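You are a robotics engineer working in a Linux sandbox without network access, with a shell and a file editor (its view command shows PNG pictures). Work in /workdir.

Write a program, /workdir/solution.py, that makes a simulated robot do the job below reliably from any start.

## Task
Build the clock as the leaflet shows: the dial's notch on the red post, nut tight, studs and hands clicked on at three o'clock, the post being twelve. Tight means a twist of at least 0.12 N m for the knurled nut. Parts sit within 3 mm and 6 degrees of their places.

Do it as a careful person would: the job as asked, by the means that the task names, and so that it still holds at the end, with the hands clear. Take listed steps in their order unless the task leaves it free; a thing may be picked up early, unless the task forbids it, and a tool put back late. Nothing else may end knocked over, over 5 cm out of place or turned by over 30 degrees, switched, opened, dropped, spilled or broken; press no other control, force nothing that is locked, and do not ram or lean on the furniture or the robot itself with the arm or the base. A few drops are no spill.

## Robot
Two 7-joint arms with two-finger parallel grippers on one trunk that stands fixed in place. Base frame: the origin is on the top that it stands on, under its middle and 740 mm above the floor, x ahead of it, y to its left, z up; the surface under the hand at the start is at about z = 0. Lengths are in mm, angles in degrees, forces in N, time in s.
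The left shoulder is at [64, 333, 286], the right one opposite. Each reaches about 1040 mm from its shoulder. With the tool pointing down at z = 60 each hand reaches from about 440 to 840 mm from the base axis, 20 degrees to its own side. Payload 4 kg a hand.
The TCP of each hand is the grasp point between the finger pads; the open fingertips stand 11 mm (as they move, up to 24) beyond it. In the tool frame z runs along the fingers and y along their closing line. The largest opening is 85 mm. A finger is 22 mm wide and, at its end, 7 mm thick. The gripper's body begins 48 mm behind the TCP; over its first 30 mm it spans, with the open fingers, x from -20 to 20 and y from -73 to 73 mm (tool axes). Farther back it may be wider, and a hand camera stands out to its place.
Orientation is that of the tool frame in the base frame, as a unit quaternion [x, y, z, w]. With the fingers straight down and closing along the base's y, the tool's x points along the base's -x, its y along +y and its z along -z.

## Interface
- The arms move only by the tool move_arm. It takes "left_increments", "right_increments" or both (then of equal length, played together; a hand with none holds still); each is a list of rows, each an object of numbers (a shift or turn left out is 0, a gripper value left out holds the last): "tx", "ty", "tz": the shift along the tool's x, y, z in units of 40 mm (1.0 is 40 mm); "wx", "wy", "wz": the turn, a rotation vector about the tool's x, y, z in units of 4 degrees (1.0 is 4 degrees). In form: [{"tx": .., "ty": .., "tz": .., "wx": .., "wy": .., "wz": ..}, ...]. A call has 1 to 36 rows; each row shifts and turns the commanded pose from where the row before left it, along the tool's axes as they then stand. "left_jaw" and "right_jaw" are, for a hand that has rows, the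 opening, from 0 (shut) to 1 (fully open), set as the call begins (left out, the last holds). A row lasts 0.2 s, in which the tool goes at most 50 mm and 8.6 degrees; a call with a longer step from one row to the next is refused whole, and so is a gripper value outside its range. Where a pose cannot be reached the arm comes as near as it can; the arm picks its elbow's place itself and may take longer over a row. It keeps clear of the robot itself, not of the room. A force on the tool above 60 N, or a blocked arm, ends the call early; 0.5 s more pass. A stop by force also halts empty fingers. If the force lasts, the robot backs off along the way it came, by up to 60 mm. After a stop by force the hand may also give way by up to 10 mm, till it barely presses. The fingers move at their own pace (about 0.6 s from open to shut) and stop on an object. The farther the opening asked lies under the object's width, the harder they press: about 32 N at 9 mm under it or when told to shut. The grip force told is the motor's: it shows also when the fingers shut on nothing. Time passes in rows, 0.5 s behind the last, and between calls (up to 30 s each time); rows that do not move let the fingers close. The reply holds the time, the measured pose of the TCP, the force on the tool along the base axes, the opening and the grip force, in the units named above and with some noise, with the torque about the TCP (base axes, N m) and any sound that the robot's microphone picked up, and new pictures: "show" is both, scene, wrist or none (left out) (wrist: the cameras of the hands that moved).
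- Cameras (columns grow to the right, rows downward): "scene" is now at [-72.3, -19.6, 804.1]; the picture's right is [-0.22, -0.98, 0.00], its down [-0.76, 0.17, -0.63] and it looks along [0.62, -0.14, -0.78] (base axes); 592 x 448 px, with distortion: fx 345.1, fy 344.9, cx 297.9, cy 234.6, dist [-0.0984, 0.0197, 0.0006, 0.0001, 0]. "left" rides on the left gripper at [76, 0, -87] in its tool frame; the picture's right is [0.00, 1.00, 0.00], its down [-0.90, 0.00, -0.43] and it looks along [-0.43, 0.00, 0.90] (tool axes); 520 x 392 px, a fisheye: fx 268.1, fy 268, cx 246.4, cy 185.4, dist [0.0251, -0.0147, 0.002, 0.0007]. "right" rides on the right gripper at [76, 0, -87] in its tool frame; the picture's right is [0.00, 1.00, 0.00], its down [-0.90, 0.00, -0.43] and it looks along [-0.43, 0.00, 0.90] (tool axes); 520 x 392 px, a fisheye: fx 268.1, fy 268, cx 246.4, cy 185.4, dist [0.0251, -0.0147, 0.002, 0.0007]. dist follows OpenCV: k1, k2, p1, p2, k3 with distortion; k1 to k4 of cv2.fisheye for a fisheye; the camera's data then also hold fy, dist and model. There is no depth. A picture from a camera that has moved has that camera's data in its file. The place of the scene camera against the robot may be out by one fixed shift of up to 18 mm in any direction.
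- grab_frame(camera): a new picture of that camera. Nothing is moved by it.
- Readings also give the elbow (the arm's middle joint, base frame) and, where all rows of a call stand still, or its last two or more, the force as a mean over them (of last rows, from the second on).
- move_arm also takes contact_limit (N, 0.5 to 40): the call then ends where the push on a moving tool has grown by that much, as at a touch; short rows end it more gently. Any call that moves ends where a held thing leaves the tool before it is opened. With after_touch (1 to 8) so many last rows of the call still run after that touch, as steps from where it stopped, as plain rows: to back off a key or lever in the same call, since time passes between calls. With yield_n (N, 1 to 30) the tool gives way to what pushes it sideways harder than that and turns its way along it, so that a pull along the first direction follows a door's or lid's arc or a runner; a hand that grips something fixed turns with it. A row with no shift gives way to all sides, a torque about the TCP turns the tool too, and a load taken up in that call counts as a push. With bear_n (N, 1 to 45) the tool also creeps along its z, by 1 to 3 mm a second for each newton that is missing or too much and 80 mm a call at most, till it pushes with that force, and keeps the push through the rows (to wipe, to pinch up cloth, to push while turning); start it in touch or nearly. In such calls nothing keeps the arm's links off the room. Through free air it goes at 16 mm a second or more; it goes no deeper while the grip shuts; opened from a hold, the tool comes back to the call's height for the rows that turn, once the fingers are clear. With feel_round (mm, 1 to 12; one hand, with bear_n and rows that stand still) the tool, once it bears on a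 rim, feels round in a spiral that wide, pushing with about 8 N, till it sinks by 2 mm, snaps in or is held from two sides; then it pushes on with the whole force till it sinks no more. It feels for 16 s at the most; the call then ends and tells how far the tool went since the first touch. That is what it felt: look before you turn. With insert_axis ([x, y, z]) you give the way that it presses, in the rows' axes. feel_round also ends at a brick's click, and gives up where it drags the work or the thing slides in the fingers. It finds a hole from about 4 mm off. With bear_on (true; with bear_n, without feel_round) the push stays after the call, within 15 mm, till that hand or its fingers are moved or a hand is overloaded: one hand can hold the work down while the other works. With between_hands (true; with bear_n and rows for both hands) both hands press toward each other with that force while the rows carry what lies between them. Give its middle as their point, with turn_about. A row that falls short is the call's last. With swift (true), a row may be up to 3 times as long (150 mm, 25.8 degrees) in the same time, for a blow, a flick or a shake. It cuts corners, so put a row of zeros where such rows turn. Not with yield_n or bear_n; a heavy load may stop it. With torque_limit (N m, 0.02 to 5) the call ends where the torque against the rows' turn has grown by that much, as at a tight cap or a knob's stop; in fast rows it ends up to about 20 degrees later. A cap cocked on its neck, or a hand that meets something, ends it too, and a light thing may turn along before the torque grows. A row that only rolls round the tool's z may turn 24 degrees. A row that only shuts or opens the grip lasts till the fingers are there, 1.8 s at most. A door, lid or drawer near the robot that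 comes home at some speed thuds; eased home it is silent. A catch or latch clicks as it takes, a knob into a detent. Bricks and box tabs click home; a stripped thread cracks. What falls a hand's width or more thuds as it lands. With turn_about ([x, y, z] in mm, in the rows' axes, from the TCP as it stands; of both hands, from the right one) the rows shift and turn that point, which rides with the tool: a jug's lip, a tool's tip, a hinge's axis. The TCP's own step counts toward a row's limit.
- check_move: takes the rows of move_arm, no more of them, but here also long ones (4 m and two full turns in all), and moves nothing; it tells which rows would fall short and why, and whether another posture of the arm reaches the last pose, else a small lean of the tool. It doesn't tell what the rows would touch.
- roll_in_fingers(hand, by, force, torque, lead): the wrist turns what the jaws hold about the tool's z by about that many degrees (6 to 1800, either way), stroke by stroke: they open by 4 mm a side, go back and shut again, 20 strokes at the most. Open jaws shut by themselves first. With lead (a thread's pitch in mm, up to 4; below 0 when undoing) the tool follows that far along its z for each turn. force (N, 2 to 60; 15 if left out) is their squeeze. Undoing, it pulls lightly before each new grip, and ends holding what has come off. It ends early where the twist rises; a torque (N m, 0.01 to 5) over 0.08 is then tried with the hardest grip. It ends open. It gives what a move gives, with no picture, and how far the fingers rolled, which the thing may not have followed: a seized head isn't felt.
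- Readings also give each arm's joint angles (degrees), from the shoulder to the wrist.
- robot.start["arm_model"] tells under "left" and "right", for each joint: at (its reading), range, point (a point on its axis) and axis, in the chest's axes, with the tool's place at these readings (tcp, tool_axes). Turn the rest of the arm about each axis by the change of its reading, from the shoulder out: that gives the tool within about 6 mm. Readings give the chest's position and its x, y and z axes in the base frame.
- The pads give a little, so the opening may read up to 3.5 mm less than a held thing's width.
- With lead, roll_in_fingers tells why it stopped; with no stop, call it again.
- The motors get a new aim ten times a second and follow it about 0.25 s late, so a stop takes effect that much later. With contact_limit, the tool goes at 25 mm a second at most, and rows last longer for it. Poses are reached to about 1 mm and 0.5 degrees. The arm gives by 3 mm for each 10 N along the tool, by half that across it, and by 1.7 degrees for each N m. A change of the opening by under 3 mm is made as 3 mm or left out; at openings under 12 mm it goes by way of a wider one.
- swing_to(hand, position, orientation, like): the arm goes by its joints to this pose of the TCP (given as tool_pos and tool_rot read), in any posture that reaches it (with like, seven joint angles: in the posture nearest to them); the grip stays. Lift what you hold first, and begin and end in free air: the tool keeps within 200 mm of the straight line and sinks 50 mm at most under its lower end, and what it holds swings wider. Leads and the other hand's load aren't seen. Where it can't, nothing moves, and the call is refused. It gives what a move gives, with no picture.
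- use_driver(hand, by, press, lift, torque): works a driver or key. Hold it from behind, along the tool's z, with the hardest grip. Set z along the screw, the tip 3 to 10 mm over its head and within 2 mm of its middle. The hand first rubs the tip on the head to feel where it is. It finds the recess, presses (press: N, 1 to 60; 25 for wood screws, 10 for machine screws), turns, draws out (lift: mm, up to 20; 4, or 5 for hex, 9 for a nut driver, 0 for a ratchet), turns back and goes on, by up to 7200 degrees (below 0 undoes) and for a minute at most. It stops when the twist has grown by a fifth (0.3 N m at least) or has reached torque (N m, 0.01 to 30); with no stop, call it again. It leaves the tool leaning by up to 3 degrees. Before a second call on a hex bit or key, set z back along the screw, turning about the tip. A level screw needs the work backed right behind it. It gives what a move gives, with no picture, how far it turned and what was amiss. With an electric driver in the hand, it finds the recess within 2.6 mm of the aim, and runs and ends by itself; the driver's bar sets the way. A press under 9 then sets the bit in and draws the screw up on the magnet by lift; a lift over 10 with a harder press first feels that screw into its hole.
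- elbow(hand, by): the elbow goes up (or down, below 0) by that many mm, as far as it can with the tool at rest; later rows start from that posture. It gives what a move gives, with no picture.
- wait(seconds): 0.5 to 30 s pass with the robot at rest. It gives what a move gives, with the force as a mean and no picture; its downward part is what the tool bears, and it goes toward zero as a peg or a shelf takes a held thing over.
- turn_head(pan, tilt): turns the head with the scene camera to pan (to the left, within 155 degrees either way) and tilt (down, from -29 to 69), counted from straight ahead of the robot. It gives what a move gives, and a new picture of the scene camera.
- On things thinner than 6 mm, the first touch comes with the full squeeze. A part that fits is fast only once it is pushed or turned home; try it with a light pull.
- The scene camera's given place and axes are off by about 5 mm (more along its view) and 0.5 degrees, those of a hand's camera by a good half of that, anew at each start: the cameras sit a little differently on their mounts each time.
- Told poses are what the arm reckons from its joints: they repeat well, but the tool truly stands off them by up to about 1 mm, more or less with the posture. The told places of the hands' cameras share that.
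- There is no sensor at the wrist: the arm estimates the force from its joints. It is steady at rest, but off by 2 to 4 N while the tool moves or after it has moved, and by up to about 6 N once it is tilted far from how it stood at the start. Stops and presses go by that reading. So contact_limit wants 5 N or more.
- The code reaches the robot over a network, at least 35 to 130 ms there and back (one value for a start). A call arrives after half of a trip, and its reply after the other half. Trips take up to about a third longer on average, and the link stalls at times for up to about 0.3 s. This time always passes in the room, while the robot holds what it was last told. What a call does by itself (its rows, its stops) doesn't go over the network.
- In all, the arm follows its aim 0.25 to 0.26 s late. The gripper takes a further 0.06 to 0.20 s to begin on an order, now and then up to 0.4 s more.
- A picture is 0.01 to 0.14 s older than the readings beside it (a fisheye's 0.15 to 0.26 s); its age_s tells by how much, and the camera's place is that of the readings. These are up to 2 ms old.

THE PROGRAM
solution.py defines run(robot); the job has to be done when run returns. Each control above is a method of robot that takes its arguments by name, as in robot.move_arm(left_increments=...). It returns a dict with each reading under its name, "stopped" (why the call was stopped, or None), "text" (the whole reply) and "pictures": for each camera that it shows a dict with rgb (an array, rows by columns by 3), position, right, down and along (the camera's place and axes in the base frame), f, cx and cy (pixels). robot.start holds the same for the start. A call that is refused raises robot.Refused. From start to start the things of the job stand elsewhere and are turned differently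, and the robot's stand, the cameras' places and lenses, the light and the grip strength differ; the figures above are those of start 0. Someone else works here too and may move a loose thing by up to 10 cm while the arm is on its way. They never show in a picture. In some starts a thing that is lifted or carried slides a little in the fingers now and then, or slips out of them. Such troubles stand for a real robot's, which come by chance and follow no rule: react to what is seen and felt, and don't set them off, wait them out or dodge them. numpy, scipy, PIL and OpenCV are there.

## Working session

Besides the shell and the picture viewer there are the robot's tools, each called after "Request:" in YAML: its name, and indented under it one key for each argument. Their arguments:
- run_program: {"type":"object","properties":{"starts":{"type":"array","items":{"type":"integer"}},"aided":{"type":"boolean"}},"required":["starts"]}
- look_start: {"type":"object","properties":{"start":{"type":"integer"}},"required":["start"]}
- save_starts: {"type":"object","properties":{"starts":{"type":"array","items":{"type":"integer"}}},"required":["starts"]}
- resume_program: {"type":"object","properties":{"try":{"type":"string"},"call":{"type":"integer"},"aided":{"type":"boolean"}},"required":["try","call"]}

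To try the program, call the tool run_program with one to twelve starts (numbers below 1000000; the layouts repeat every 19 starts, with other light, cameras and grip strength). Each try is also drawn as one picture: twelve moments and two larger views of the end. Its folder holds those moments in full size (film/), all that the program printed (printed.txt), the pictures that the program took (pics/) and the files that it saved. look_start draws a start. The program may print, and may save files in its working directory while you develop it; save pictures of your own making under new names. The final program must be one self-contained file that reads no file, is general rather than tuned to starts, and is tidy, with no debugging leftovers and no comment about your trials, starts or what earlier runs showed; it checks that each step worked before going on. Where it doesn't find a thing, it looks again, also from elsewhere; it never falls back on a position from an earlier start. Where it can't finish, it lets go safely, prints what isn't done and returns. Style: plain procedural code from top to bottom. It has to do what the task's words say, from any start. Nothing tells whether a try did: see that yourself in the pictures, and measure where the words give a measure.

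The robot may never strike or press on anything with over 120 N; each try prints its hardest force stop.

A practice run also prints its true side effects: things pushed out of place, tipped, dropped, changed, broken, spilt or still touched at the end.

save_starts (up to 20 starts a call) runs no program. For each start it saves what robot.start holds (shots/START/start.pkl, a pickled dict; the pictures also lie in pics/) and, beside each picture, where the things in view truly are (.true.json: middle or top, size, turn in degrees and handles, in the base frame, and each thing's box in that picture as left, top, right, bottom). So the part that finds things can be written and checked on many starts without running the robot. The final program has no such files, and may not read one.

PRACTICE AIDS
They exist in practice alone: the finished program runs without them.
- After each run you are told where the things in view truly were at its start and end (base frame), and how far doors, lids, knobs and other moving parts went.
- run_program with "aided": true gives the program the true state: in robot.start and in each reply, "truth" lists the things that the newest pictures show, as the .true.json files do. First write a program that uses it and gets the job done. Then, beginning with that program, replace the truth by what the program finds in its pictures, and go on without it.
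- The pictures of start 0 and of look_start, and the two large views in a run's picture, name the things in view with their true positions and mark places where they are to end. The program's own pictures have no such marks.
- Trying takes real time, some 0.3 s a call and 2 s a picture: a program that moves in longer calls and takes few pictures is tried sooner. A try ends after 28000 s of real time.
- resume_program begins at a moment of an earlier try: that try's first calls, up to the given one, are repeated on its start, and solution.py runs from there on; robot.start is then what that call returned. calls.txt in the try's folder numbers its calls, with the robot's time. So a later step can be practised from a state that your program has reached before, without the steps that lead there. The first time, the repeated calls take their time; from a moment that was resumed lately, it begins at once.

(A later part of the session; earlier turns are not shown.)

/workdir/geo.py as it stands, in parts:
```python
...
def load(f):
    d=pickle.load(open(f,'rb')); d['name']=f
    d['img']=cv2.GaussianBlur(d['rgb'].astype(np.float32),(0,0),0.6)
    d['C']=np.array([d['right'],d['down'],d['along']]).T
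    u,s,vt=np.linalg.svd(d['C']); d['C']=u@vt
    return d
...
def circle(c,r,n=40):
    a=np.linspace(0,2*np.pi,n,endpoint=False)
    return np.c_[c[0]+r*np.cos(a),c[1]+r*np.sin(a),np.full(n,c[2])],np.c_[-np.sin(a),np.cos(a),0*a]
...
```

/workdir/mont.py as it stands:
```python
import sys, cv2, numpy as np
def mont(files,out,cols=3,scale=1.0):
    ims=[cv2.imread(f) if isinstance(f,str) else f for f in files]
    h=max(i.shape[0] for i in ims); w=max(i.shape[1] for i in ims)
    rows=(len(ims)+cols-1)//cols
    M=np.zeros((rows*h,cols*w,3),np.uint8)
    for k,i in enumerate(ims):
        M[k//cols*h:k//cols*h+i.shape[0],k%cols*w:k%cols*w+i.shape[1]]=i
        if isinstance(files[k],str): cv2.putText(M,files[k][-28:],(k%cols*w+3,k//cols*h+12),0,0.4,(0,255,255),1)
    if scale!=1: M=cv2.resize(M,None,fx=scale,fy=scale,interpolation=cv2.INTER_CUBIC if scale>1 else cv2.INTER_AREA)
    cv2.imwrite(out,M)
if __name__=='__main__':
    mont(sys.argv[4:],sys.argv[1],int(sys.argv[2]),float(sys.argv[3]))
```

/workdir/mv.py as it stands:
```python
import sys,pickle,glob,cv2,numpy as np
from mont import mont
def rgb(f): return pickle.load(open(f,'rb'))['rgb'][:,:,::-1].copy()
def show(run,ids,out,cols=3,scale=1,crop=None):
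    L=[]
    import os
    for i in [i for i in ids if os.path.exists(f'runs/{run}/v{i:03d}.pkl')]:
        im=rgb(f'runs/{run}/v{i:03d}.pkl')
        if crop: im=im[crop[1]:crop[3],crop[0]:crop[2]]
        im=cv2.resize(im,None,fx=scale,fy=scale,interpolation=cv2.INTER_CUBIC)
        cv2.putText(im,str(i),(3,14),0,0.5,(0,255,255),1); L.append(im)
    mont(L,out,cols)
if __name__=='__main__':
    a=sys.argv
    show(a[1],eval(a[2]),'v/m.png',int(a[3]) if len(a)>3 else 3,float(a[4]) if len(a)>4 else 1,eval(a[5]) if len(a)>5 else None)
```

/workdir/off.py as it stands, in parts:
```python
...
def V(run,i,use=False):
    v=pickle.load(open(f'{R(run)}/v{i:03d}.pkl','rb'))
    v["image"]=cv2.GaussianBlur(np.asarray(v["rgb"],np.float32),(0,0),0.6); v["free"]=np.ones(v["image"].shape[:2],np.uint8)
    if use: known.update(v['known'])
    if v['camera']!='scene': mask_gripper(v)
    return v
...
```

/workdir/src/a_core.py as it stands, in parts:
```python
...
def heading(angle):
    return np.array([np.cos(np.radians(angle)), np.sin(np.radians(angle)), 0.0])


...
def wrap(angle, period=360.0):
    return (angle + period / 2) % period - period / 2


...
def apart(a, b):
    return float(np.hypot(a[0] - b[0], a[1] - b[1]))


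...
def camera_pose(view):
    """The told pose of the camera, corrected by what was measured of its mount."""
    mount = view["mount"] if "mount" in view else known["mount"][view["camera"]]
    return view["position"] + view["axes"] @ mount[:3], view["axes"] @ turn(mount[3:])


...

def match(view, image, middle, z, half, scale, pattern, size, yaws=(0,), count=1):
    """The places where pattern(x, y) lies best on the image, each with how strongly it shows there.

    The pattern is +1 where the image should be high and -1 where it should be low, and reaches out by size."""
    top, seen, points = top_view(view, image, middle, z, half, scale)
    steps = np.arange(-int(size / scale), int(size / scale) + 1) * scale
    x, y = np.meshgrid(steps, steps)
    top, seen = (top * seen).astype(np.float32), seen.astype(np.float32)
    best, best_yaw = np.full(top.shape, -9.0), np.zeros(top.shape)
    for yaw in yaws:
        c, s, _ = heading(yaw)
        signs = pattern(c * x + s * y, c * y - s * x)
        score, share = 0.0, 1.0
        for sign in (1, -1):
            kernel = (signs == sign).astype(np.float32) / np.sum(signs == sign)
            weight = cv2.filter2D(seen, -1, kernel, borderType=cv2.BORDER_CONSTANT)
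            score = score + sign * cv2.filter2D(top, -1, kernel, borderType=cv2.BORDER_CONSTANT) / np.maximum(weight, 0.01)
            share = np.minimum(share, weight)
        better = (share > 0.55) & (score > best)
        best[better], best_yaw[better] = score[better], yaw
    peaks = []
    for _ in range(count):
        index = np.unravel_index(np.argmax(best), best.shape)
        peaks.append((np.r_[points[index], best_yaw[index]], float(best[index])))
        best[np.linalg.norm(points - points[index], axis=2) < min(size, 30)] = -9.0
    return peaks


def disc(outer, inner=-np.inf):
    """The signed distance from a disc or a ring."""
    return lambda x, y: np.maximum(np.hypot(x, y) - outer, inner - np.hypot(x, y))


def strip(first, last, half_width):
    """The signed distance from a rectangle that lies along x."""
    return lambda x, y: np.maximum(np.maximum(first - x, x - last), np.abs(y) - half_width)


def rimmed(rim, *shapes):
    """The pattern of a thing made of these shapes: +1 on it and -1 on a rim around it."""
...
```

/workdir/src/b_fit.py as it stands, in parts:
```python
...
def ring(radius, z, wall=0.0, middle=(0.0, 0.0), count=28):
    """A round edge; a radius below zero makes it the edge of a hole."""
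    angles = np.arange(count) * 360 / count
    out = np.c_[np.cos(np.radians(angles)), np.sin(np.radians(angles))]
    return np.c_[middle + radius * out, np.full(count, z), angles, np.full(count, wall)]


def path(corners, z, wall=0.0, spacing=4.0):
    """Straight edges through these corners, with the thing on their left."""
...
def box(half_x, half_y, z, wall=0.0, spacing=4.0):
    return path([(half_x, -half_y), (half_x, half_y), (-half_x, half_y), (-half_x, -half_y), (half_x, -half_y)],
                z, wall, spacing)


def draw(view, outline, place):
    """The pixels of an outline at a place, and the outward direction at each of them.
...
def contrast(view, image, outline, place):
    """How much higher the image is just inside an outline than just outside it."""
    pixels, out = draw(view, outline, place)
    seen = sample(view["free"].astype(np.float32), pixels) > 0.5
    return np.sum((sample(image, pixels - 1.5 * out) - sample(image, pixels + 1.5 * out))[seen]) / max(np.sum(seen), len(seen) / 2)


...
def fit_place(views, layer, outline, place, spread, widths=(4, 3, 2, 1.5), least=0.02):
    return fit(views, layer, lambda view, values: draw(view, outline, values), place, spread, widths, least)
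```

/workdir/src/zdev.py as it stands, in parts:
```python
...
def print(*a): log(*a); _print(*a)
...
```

```bash
cd /workdir; cat > src/d_find.py <<'EOF'
# ---------------------------------------------------------------- finding the parts

def hand_outline(tip, widest, half_width):
    """The outline of a clock hand that points along x from its hub."""
    return np.vstack([ring(6, 5.5, 2, count=24)[[4, 5, 6, 7, 8, 16, 17, 18, 19, 20]],
                      path([(-7, 3.2), (-16, 3.2), (-16, -3.2), (-7, -3.2)], 5.5, 2, 2),
                      path([(7, -3.2), (widest, -half_width), (tip, 0), (widest, half_width), (7, 3.2)], 5.5, 2, 3)])


def part(outline, layer, shapes, length, width, height, turns=0):
    """How a part looks. length is how far it reaches from its middle; turns is the angle by which its looks repeat."""
    rim = 2.5 + width / 12
    return dict(outline=outline, layer=layer, pattern=rimmed(rim, *shapes), size=length + rim, width=width, height=height, turns=turns)


# A part's place is the middle of its underside (of a hand's hub, of a stud's head). A lying stud's pin points along its yaw.
PARTS = {
    "movement": part(box(27.8, 27.8, 15.6, 15.2), darkness, [strip(-28, 28, 28)], 42, 56, 16, 90),
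    "rubber washer": part(ring(10.8, 2.5, 2.5), darkness, [disc(11, 4.5)], 11, 22, 2.5),
    "brass washer": part(ring(7.8, 1.6, 1.6), yellowness, [disc(7.8, 4)], 8, 16, 1.6),
    "nut": part(ring(7.3, 8, 7.5), yellowness, [disc(7.6, 3.5)], 8, 15, 8),
    "stud": part(ring(5.6, 8, 7.5), yellowness, [disc(6)], 6, 12, 8),
    "lying stud": part(np.vstack([path([(4, 3), (4, 5.8), (-4, 5.8), (-4, -5.8), (4, -5.8), (4, -3)], 5.8, spacing=1.4),
                                  path([(5, -1.9), (9, -1.3), (9, 1.3), (5, 1.9)], 5.8, spacing=1.2)]),
                       yellowness, [strip(-4, 4, 5.8), strip(4, 9, 1.8)], 9, 12, 11.6, 360),
    "hour hand": part(hand_outline(45, 24, 5.5), darkness, [disc(6), strip(-16, 42, 3.5), strip(14, 32, 5)], 42, 12, 5.5, 360),
    "minute hand": part(hand_outline(64, 35, 4.2), darkness, [disc(6), strip(-16, 58, 3.5)], 58, 12, 5.5, 360),
}
LOOKALIKES = [("movement",), ("rubber washer",), ("brass washer", "nut", "stud", "lying stud"), ("hour hand", "minute hand")]


def spot(name, view, middle, z, half, scale, count=1):
    """The likeliest places of a part that lies at about the height z, each with its score."""
    part = PARTS[name]
    middle_z = part["outline"][0, 2] - part["outline"][0, 4] / 2
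    yaws = np.arange(0, part["turns"] or 1, min(250 / part["size"], 15))
    peaks = match(view, part["layer"](view), middle, z + middle_z, half, scale, part["pattern"], part["size"], yaws, count)
    return [(place - [0, 0, middle_z, 0], score) for place, score in peaks]


def measure(name, views, place, play=3.0):
    """A part's place as these views show it, and the share of its outline that they show there."""
    part = PARTS[name]
    return fit_place(views, part["layer"], part["outline"], place, [3, 3, play, 6 * bool(part["turns"])], (4, 3, 2, 2))


def locate(name, views, guess):
    """Measures a part near a guess, from a view straight above it and a slanting one."""
    part, origin = PARTS[name], camera_pose(views[0])[0]
    place, _ = spot(name, views[0], guess, guess[2], part["size"] + 11, 0.3 + part["size"] / 100)[0]
    image, rises = part["layer"](views[1]), np.arange(-14, 14.1, 1.0)
    places = [place + rise * np.r_[(origin - place[:3]) / (origin[2] - place[2]), 0] for rise in rises]
    place = max(places, key=lambda place: contrast(views[1], image, part["outline"], place))
    return measure(name, views, place)
EOF
cat > s2.py <<'EOF'
from off import *
NAMES={'clock movement':'movement','knurled nut':'nut','hour stud':'stud'}
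D18=sorted(glob.glob('/workdir/runs/018_*'))
def things(r):
    d=pickle.load(open(r+'/truth2.pkl','rb')); out=[]
    for k,(n,c) in enumerate(d['done']):
        t=[t for t in d['T'].values() if t['name']==n and apart(t['centre'],c)<3][0]; n=NAMES.get(n,n); p=np.r_[t['centre'][:2],t['foot_top_z'][0],t['yaw']]
        if n=='stud' and t['tilt']<20: p[2]+=5
        if n=='stud' and 60<t['tilt']<120: n='lying stud'; p[2]=6
        if 'hand' in n: p[3]=135; p[:3]-=heading(135)*(14.5 if n[0]=='h' else 24)
        out.append((n,p,t['tilt'],13+2*k))
    return out
if __name__=='__main__':
  for r in D18:
    v=V(r,8,True); v=V(r,7); TT=things(r); s=r[-2:]+' '
    for n in ('movement','rubber washer','brass washer','nut','stud','hour hand','minute hand'):
        t0=time.time(); pk=spot(n,v,v['tool'][0],10,330,3 if n=='movement' else 1.5,7)
        lab=lambda p:([m[:2] for m,q,_,_ in TT if apart(p,q)<12]+['--'])[0]
        s+='| '+n[:2]+': '+' '.join(f'{lab(p)}{sc*100:.0f}' for p,sc in pk[:7 if n=='stud' else 3])+' '
    print(s)
EOF
python s2.py; python mv.py 018_start31 "[7,8,9,10,11,12]" 3 1
```

```text
20 | mo: --15 --15 --11 | ru: ru14 --9 --8 | br: nu21 br20 st17 | nu: nu21 br19 st16 | st: st36 st35 st32 mo25 nu21 st18 --16 | ho: --14 --13 --13 | mi: --13 --13 mi12 
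23 | mo: --15 --13 mo12 | ru: ru13 st9 --8 | br: nu24 st19 st19 | nu: nu24 st20 st19 | st: st34 st34 st32 st31 mo25 nu21 --17 | ho: --14 mi13 --13 | mi: mi13 --13 --13 
24 | mo: --11 --10 --7 | ru: ru12 --7 --7 | br: nu25 br23 st19 | nu: nu24 br23 st19 | st: st40 st38 st36 st36 mo27 nu21 --17 | ho: --14 --13 --11 | mi: --12 --12 mi12 
26 | mo: mo16 --13 --11 | ru: ru14 --10 --9 | br: nu24 br22 st19 | nu: nu24 br22 st19 | st: st40 st35 st34 nu21 st18 nu18 --17 | ho: --14 --14 --14 | mi: mi14 --14 --13 
30 | mo: --15 --14 --13 | ru: ru14 --9 --8 | br: nu28 br21 st19 | nu: nu28 br21 st21 | st: st39 st35 st34 st32 --23 --22 --18 | ho: --16 --15 mi14 | mi: mi15 --15 --15 
31 | mo: --13 --13 --11 | ru: ru16 --10 ly10 | br: nu25 br20 st17 | nu: nu25 br19 st17 | st: st35 st35 ly34 st32 mo27 nu23 nu16 | ho: --14 ho14 mi14 | mi: mi14 --14 --13 
32 | mo: --15 mo11 --11 | ru: ru13 --7 --7 | br: nu22 br18 st17 | nu: nu21 br18 st17 | st: st33 st32 mo27 nu24 --17 st17 st16 | ho: --12 ho12 mi12 | mi: mi12 --12 --11 
33 | mo: mo16 --11 --8 | ru: ru14 --9 --8 | br: nu25 br22 st19 | nu: nu25 br22 st20 | st: st35 st35 st33 st32 nu24 --22 --20 | ho: --15 --14 mi14 | mi: mi14 --14 --14 
36 | mo: --17 --16 --13 | ru: ru16 --9 --9 | br: nu26 br23 st19 | nu: nu25 br22 st19 | st: st36 st34 st28 mo28 st24 nu20 --17 | ho: --15 mi14 --14 | mi: mi14 --14 --13 
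37 | mo: --15 mo14 --13 | ru: ru15 --10 --9 | br: nu25 st18 st18 | nu: nu25 st18 st18 | st: st35 st33 st26 mo22 --21 st20 --18 | ho: --18 --15 --15 | mi: mi15 --15 --15 
```

View /workdir/v/m.png

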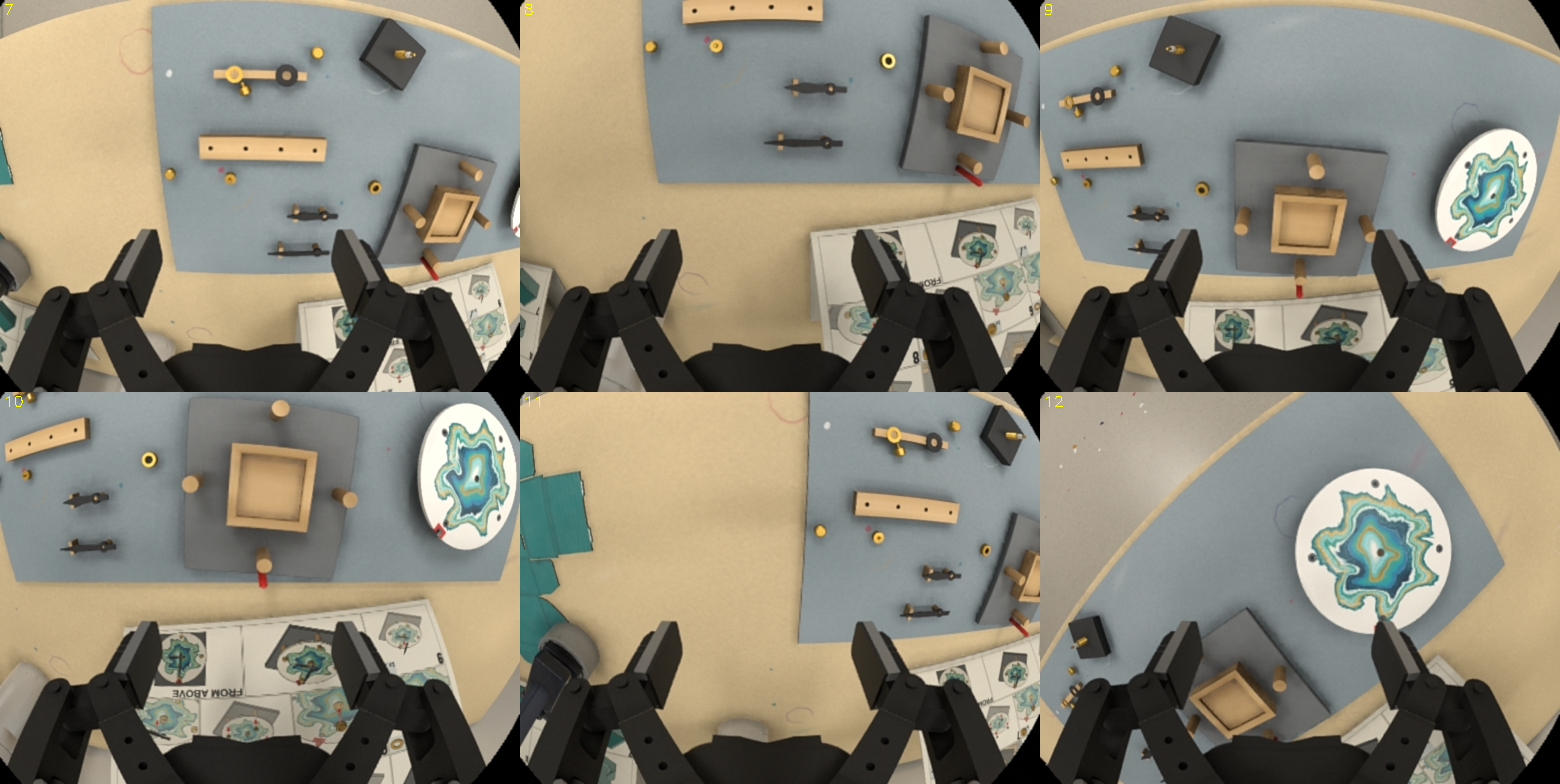

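```bash
cd /workdir; python - <<'EOF'
s=open('src/a_core.py').read()
old=s[s.index('        score, share = 0.0, 1.0\n'):s.index('        better = (share')]
new='''        score, share = 0.0, 1.0
        for sign in (1, -1):
            kernel = (signs == sign).astype(np.float32) / np.sum(signs == sign)
            weight, total, squares = cv2.split(cv2.filter2D(layers, -1, kernel, borderType=cv2.BORDER_CONSTANT))
            mean, square = total / np.maximum(weight, 0.01), squares / np.maximum(weight, 0.01)
            score = score + sign * mean - fuss * np.sqrt(np.maximum(square - mean ** 2, 0))
            share = np.minimum(share, weight)
'''
s=s.replace(old,new).replace("    top, seen = (top * seen).astype(np.float32), seen.astype(np.float32)\n","    layers = np.dstack([seen, seen * top, seen * top ** 2]).astype(np.float32)\n")
s=s.replace("yaws=(0,), count=1):","yaws=(0,), count=1, fuss=0.0):").replace('''and reaches out by size."""''','''and reaches out by size.
    fuss is how much an uneven image on either part of it counts against a place."""''')
open('src/a_core.py','w').write(s)
s=open('src/d_find.py').read()
s=s.replace('part["size"], yaws, count)','part["size"], yaws, count, FUSS)')
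s+='\nFUSS=0.4\n'
open('src/d_find.py','w').write(s)
EOF
cat > s3.py <<'EOF'
import off
from s2 import *
for off.FUSS in (0.3,0.6):
  for r in D18:
    v=V(r,8,True); v=V(r,7); TT=things(r); s=r[-2:]+' '
    for n in ('movement','stud','hour hand','minute hand'):
        t0=time.time(); pk=spot(n,v,v['tool'][0],{'movement':6,'stud':11}.get(n,16),330,3 if n=='movement' else 1.5,7)
        lab=lambda p:([m[:2] for m,q,_,_ in TT if apart(p,q)<(14 if m!='movement' else 20)]+['--'])[0]
        s+='| '+n[:2]+': '+' '.join(f'{lab(p)}{sc*100:.0f}' for p,sc in pk[:7 if n=='stud' else 3])+' '
    print(s,round(time.time()-t0,1))
EOF
python s3.py
```

```text
20 | mo: --7 --6 --6 | st: st31 st30 st27 mo21 st15 nu14 ru14 | ho: --9 --9 mi9 | mi: mi9 --9 --8  5.4
23 | mo: --9 mo7 --7 | st: st30 st28 st27 st27 mo20 --15 nu13 | ho: --10 mi10 --8 | mi: mi10 --9 --9  5.4
24 | mo: mo6 --5 --4 | st: st35 st33 st30 st29 mo20 --14 nu14 | ho: --11 --8 --8 | mi: mi9 --7 --7  5.5
26 | mo: mo12 --7 --7 | st: st35 st30 st29 st15 --14 nu14 ru11 | ho: --10 --10 --9 | mi: mi10 --10 --10  5.5
30 | mo: --7 --7 mo7 | st: st32 st30 st28 st28 mo15 --15 mo15 | ho: --13 --10 --9 | mi: mi11 --10 --9  5.5
31 | mo: --9 mo7 --6 | st: st30 st30 ly29 st26 mo21 nu15 --13 | ho: ho10 mi10 --10 | mi: mi11 --10 --10  5.1
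32 | mo: --9 mo7 --6 | st: st27 st27 mo22 nu19 ru14 st13 st13 | ho: --9 ho9 mi9 | mi: mi9 --8 --8  6.0
33 | mo: mo10 --5 --5 | st: st30 st29 st27 st27 nu16 mo15 --15 | ho: --11 mi10 --10 | mi: mi11 --10 --10  6.4
36 | mo: --8 --8 mo7 | st: st31 st29 st25 mo23 st19 --14 nu12 | ho: mi10 --10 --9 | mi: mi10 --10 --10  6.2
37 | mo: --10 mo8 --7 | st: st30 st29 st20 st17 mo16 --15 --13 | ho: --13 --10 ho10 | mi: mi11 --11 --10  5.8
20 | mo: --2 --2 mo1 | st: st26 st25 st22 mo16 st11 ru11 ru10 | ho: --6 mi5 --5 | mi: --6 --6 mi5  5.8
23 | mo: mo4 --3 --3 | st: st25 st23 st22 st22 mo14 --12 ru9 | ho: mi6 --6 --6 | mi: --6 --6 mi6  5.9
24 | mo: mo2 --1 --1 | st: st30 st27 st24 st24 mo13 --11 ru10 | ho: --7 --5 mi5 | mi: mi6 --5 --5  6.1
26 | mo: mo8 --3 --2 | st: st31 st25 st24 st12 --11 ru9 mi8 | ho: --6 --6 --5 | mi: --7 --7 mi7  5.7
30 | mo: --3 mo2 --1 | st: st25 st25 st23 st22 --12 ru10 mi9 | ho: --9 --6 --6 | mi: mi7 --6 --6  6.2
31 | mo: --5 --2 --1 | st: st25 st24 ly24 st21 mo15 --10 ru8 | ho: --7 mi6 --6 | mi: mi7 --7 --7  6.2
32 | mo: --4 mo4 --3 | st: st22 st21 mo17 nu13 ru11 st11 st10 | ho: --6 mi5 --5 | mi: --6 mi6 --6  6.0
33 | mo: mo5 --2 --1 | st: st25 st24 st21 st21 --11 ru10 mo9 | ho: --7 --6 --6 | mi: mi7 --7 --7  5.8
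36 | mo: mo4 --3 --2 | st: st27 st24 st21 mo17 st13 --11 ru10 | ho: --6 mi6 --6 | mi: --7 --7 --7  5.9
37 | mo: --3 mo3 --3 | st: st25 st24 st14 st13 --12 mo10 ru9 | ho: --8 --6 mi6 | mi: mi7 --7 --6  5.7
```

```bash
cd /workdir; cat > s4.py <<'EOF'
import off
from s2 import *
L=[]
for r in (D18[0],D18[4],D18[9]):
    v=V(r,8,True); v=V(r,7); im=v['rgb'][:,:,::-1].copy()
    for n,c in (('movement',(0,0,255)),('hour hand',(0,255,0))):
        for i,(p,sc) in enumerate(spot(n,v,v['tool'][0],{'movement':6,'stud':11}.get(n,16),330,3 if n=='movement' else 1.5,4)):
            px=draw(v,PARTS[n]['outline'],p)[0]
            for u in px: cv2.circle(im,tuple(np.round(u).astype(int)),1,c,-1)
            cv2.putText(im,str(i),tuple(px[0].astype(int)),0,.5,c,1)
    L.append(im)
mont(L,'v/m.png',3)
EOF
python s4.py
```

```text
(no output)
```

View /workdir/v/m.png

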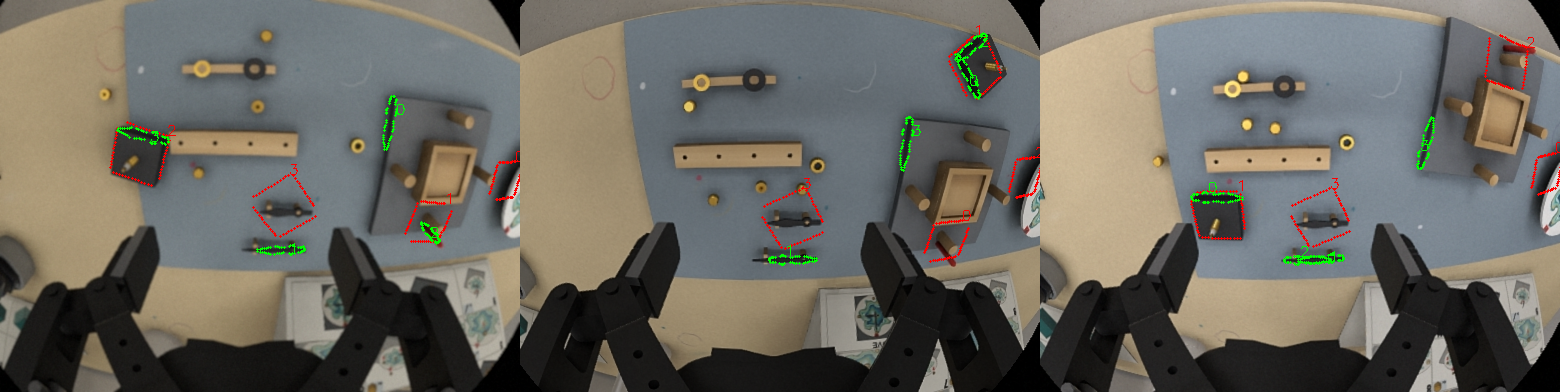

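```bash
cd /workdir; python - <<'EOF'
s=open('src/a_core.py').read()
s=s.replace('''            weight, total, squares = cv2.split(cv2.filter2D(layers, -1, kernel, borderType=cv2.BORDER_CONSTANT))
            mean, square = total / np.maximum(weight, 0.01), squares / np.maximum(weight, 0.01)
            score = score + sign * mean - fuss * np.sqrt(np.maximum(square - mean ** 2, 0))
''','''            weight, total = cv2.split(cv2.filter2D(layers, -1, kernel, borderType=cv2.BORDER_CONSTANT))
            score = score + sign * total / np.maximum(weight, 0.01)
''').replace("np.dstack([seen, seen * top, seen * top ** 2])","np.dstack([seen, seen * top])").replace(", count=1, fuss=0.0):",", count=1):").replace('''size.
    fuss is how much an uneven image on either part of it counts against a place."""''','''size."""''')
open('src/a_core.py','w').write(s)
s=open('src/d_find.py').read()
s=s.replace(', count, FUSS)',', count)').replace('\nFUSS=0.4\n','')
s+='''

def candidates(name, view, z):
    """The places in a look-out view that may hold a part, each with its merit, the best first."""
    part, found = PARTS[name], []
    for place, score in spot(name, view, view["tool"][0], z, 270, 1.3 + part["size"] / 40, 10):
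        place, share = measure(name, [view], place, 0.0)
        found.append((place, score * share))
    return sorted(found, key=lambda entry: -entry[1])
'''
open('src/d_find.py','w').write(s)
EOF
cat > s3.py <<'EOF'
from s2 import *
for r in D18:
    v=V(r,8,True); v=V(r,7); TT=things(r); s=r[-2:]+' '
    for n in ('movement','nut','stud','hour hand'):
        t0=time.time(); pk=candidates(n,v,{'movement':6,'stud':11,'nut':6}.get(n,16))
        lab=lambda p:([m[:2] for m,q,_,_ in TT if apart(p,q)<(14 if m!='movement' else 20)]+['--'])[0]
        s+='| '+n[:2]+': '+' '.join(f'{lab(p)}{sc*100:.0f}' for p,sc in pk[:7 if n=='stud' else 3])+' '
    print(s,round(time.time()-t0,1))
EOF
cat > s5.py <<'EOF'
from s2 import *
np.random.seed(0)
from collections import defaultdict
S=defaultdict(list)
for r in D18:
    for n,p,tilt,i in things(r):
        vs=[V(r,i,True),V(r,i+1)]; g=p+np.r_[np.random.uniform(-4,4,3),0]
        fam=[f for f in LOOKALIKES if n in f][0]
        res={m:locate(m,vs,g) for m in fam}
        q=res[n][0]; e=q-p; e[3]=wrap(e[3],PARTS[n]['turns'] or 1e-9)
        S[n+(' inv' if tilt>120 else '')].append(np.r_[e,[res[m][1] for m in fam]])
for n,a in S.items():
    a=np.array(a); print(n,len(a)); print('  mean',a.mean(0),'\n  min ',a.min(0),'\n  max ',a.max(0))
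EOF
python s3.py; python s5.py
```

```text
20 | mo: --3 --3 --2 | nu: nu19 br9 st9 | st: st36 st34 st33 mo21 --14 ru13 st11 | ho: ho10 mi7 --6  1.0
23 | mo: mo11 --2 --2 | nu: nu26 st15 st13 | st: st32 st29 st27 mo22 st19 --15 nu10 | ho: ho11 mi8 --6  1.0
24 | mo: --3 mo2 --2 | nu: nu24 st9 br9 | st: st39 st38 st36 st36 mo22 --13 --8 | ho: ho10 mi7 --6  1.0
26 | mo: mo16 --3 --2 | nu: nu22 br10 st8 | st: st39 st35 st33 st17 --11 nu11 nu10 | ho: ho11 mi7 --6  1.0
30 | mo: mo8 --2 --2 | nu: nu27 br11 st9 | st: st36 st35 st34 st32 mo14 mo14 --12 | ho: ho11 --10 mi9  1.0
31 | mo: mo4 mi2 --1 | nu: nu19 st9 st9 | st: st36 st35 ly32 st30 mo19 nu15 --13 | ho: ho14 mi8 --6  1.0
32 | mo: mo9 --1 --1 | nu: nu19 br9 st7 | st: st33 st32 mo18 st16 --14 ru12 st12 | ho: ho11 mi8 --5  1.0
33 | mo: mo15 --3 --3 | nu: nu25 mo14 st10 | st: st35 st35 st33 st33 mo20 nu13 --12 | ho: ho12 mi9 --8  1.0
36 | mo: mo5 mo3 --2 | nu: nu29 st12 br12 | st: st35 st34 st24 st23 mo19 ru15 ru13 | ho: ho13 mi10 --6  1.0
37 | mo: mo5 --3 --3 | nu: nu21 mo11 st10 | st: st37 st33 st20 st19 mo18 --13 --8 | ho: ho13 mi8 --7  1.0
movement 10
  mean [ 0.05 -0.28 -0.26 -0.1   0.91] 
  min  [-1.19 -0.77 -1.06 -0.51  0.75] 
  max  [1.62 0.42 1.07 0.14 1.  ]
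rubber washer 10
  mean [-0.23 -0.   -1.32  0.    0.92] 
  min  [-1.06 -0.6  -2.16  0.    0.71] 
  max  [ 0.46  0.57 -0.34  0.    1.  ]
brass washer 10
  mean [0.23 0.12 0.78 0.   0.6  0.59 0.52 0.34] 
  min  [-0.62 -0.79  0.    0.    0.5   0.55  0.18  0.23] 
  max  [1.06 0.87 1.64 0.   0.66 0.62 0.95 0.52]
nut 10
  mean [ 0.22  0.06  1.91 -0.    0.8   0.69  0.33  0.21] 
  min  [-0.4  -0.58  0.12 -0.    0.62  0.66  0.27  0.18] 
  max  [1.5  0.78 2.98 0.   0.91 0.73 0.39 0.23]
stud 34
  mean [-0.16 -0.07 -0.15 -0.    0.3   0.31  0.9   0.39] 
  min  [-1.17 -0.98 -1.47 -0.    0.21  0.25  0.73  0.3 ] 
  max  [0.97 0.85 1.15 0.   0.54 0.61 1.   0.48]
stud inv 5
  mean [ 0.27  0.3   2.28 -0.    0.3   0.34  0.65  0.38] 
  min  [-0.49 -0.13  0.91 -0.    0.27  0.3   0.59  0.3 ] 
  max  [ 1.27  0.91  3.47 -0.    0.32  0.38  0.7   0.42]
hour hand 10
  mean [-38.72 -38.18  -0.39  -1.71   0.57   0.89] 
  min  [-39.72 -39.23  -1.91  -2.54   0.44   0.82] 
  max  [-37.54 -37.29   0.96  -0.47   0.61   0.94]
minute hand 10
  mean [-0.23  0.31 -1.09 -0.03  0.37  0.9 ] 
  min  [-1.08 -0.7  -2.24 -0.61  0.22  0.85] 
  max  [0.83 1.04 0.05 0.82 0.56 0.95]
lying stud 1
  mean [ -0.63  -2.03  -0.87 -89.84   0.7    0.54   0.66   0.47] 
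  min  [ -0.63  -2.03  -0.87 -89.84   0.7    0.54   0.66   0.47] 
  max  [ -0.63  -2.03  -0.87 -89.84   0.7    0.54   0.66   0.47]
```

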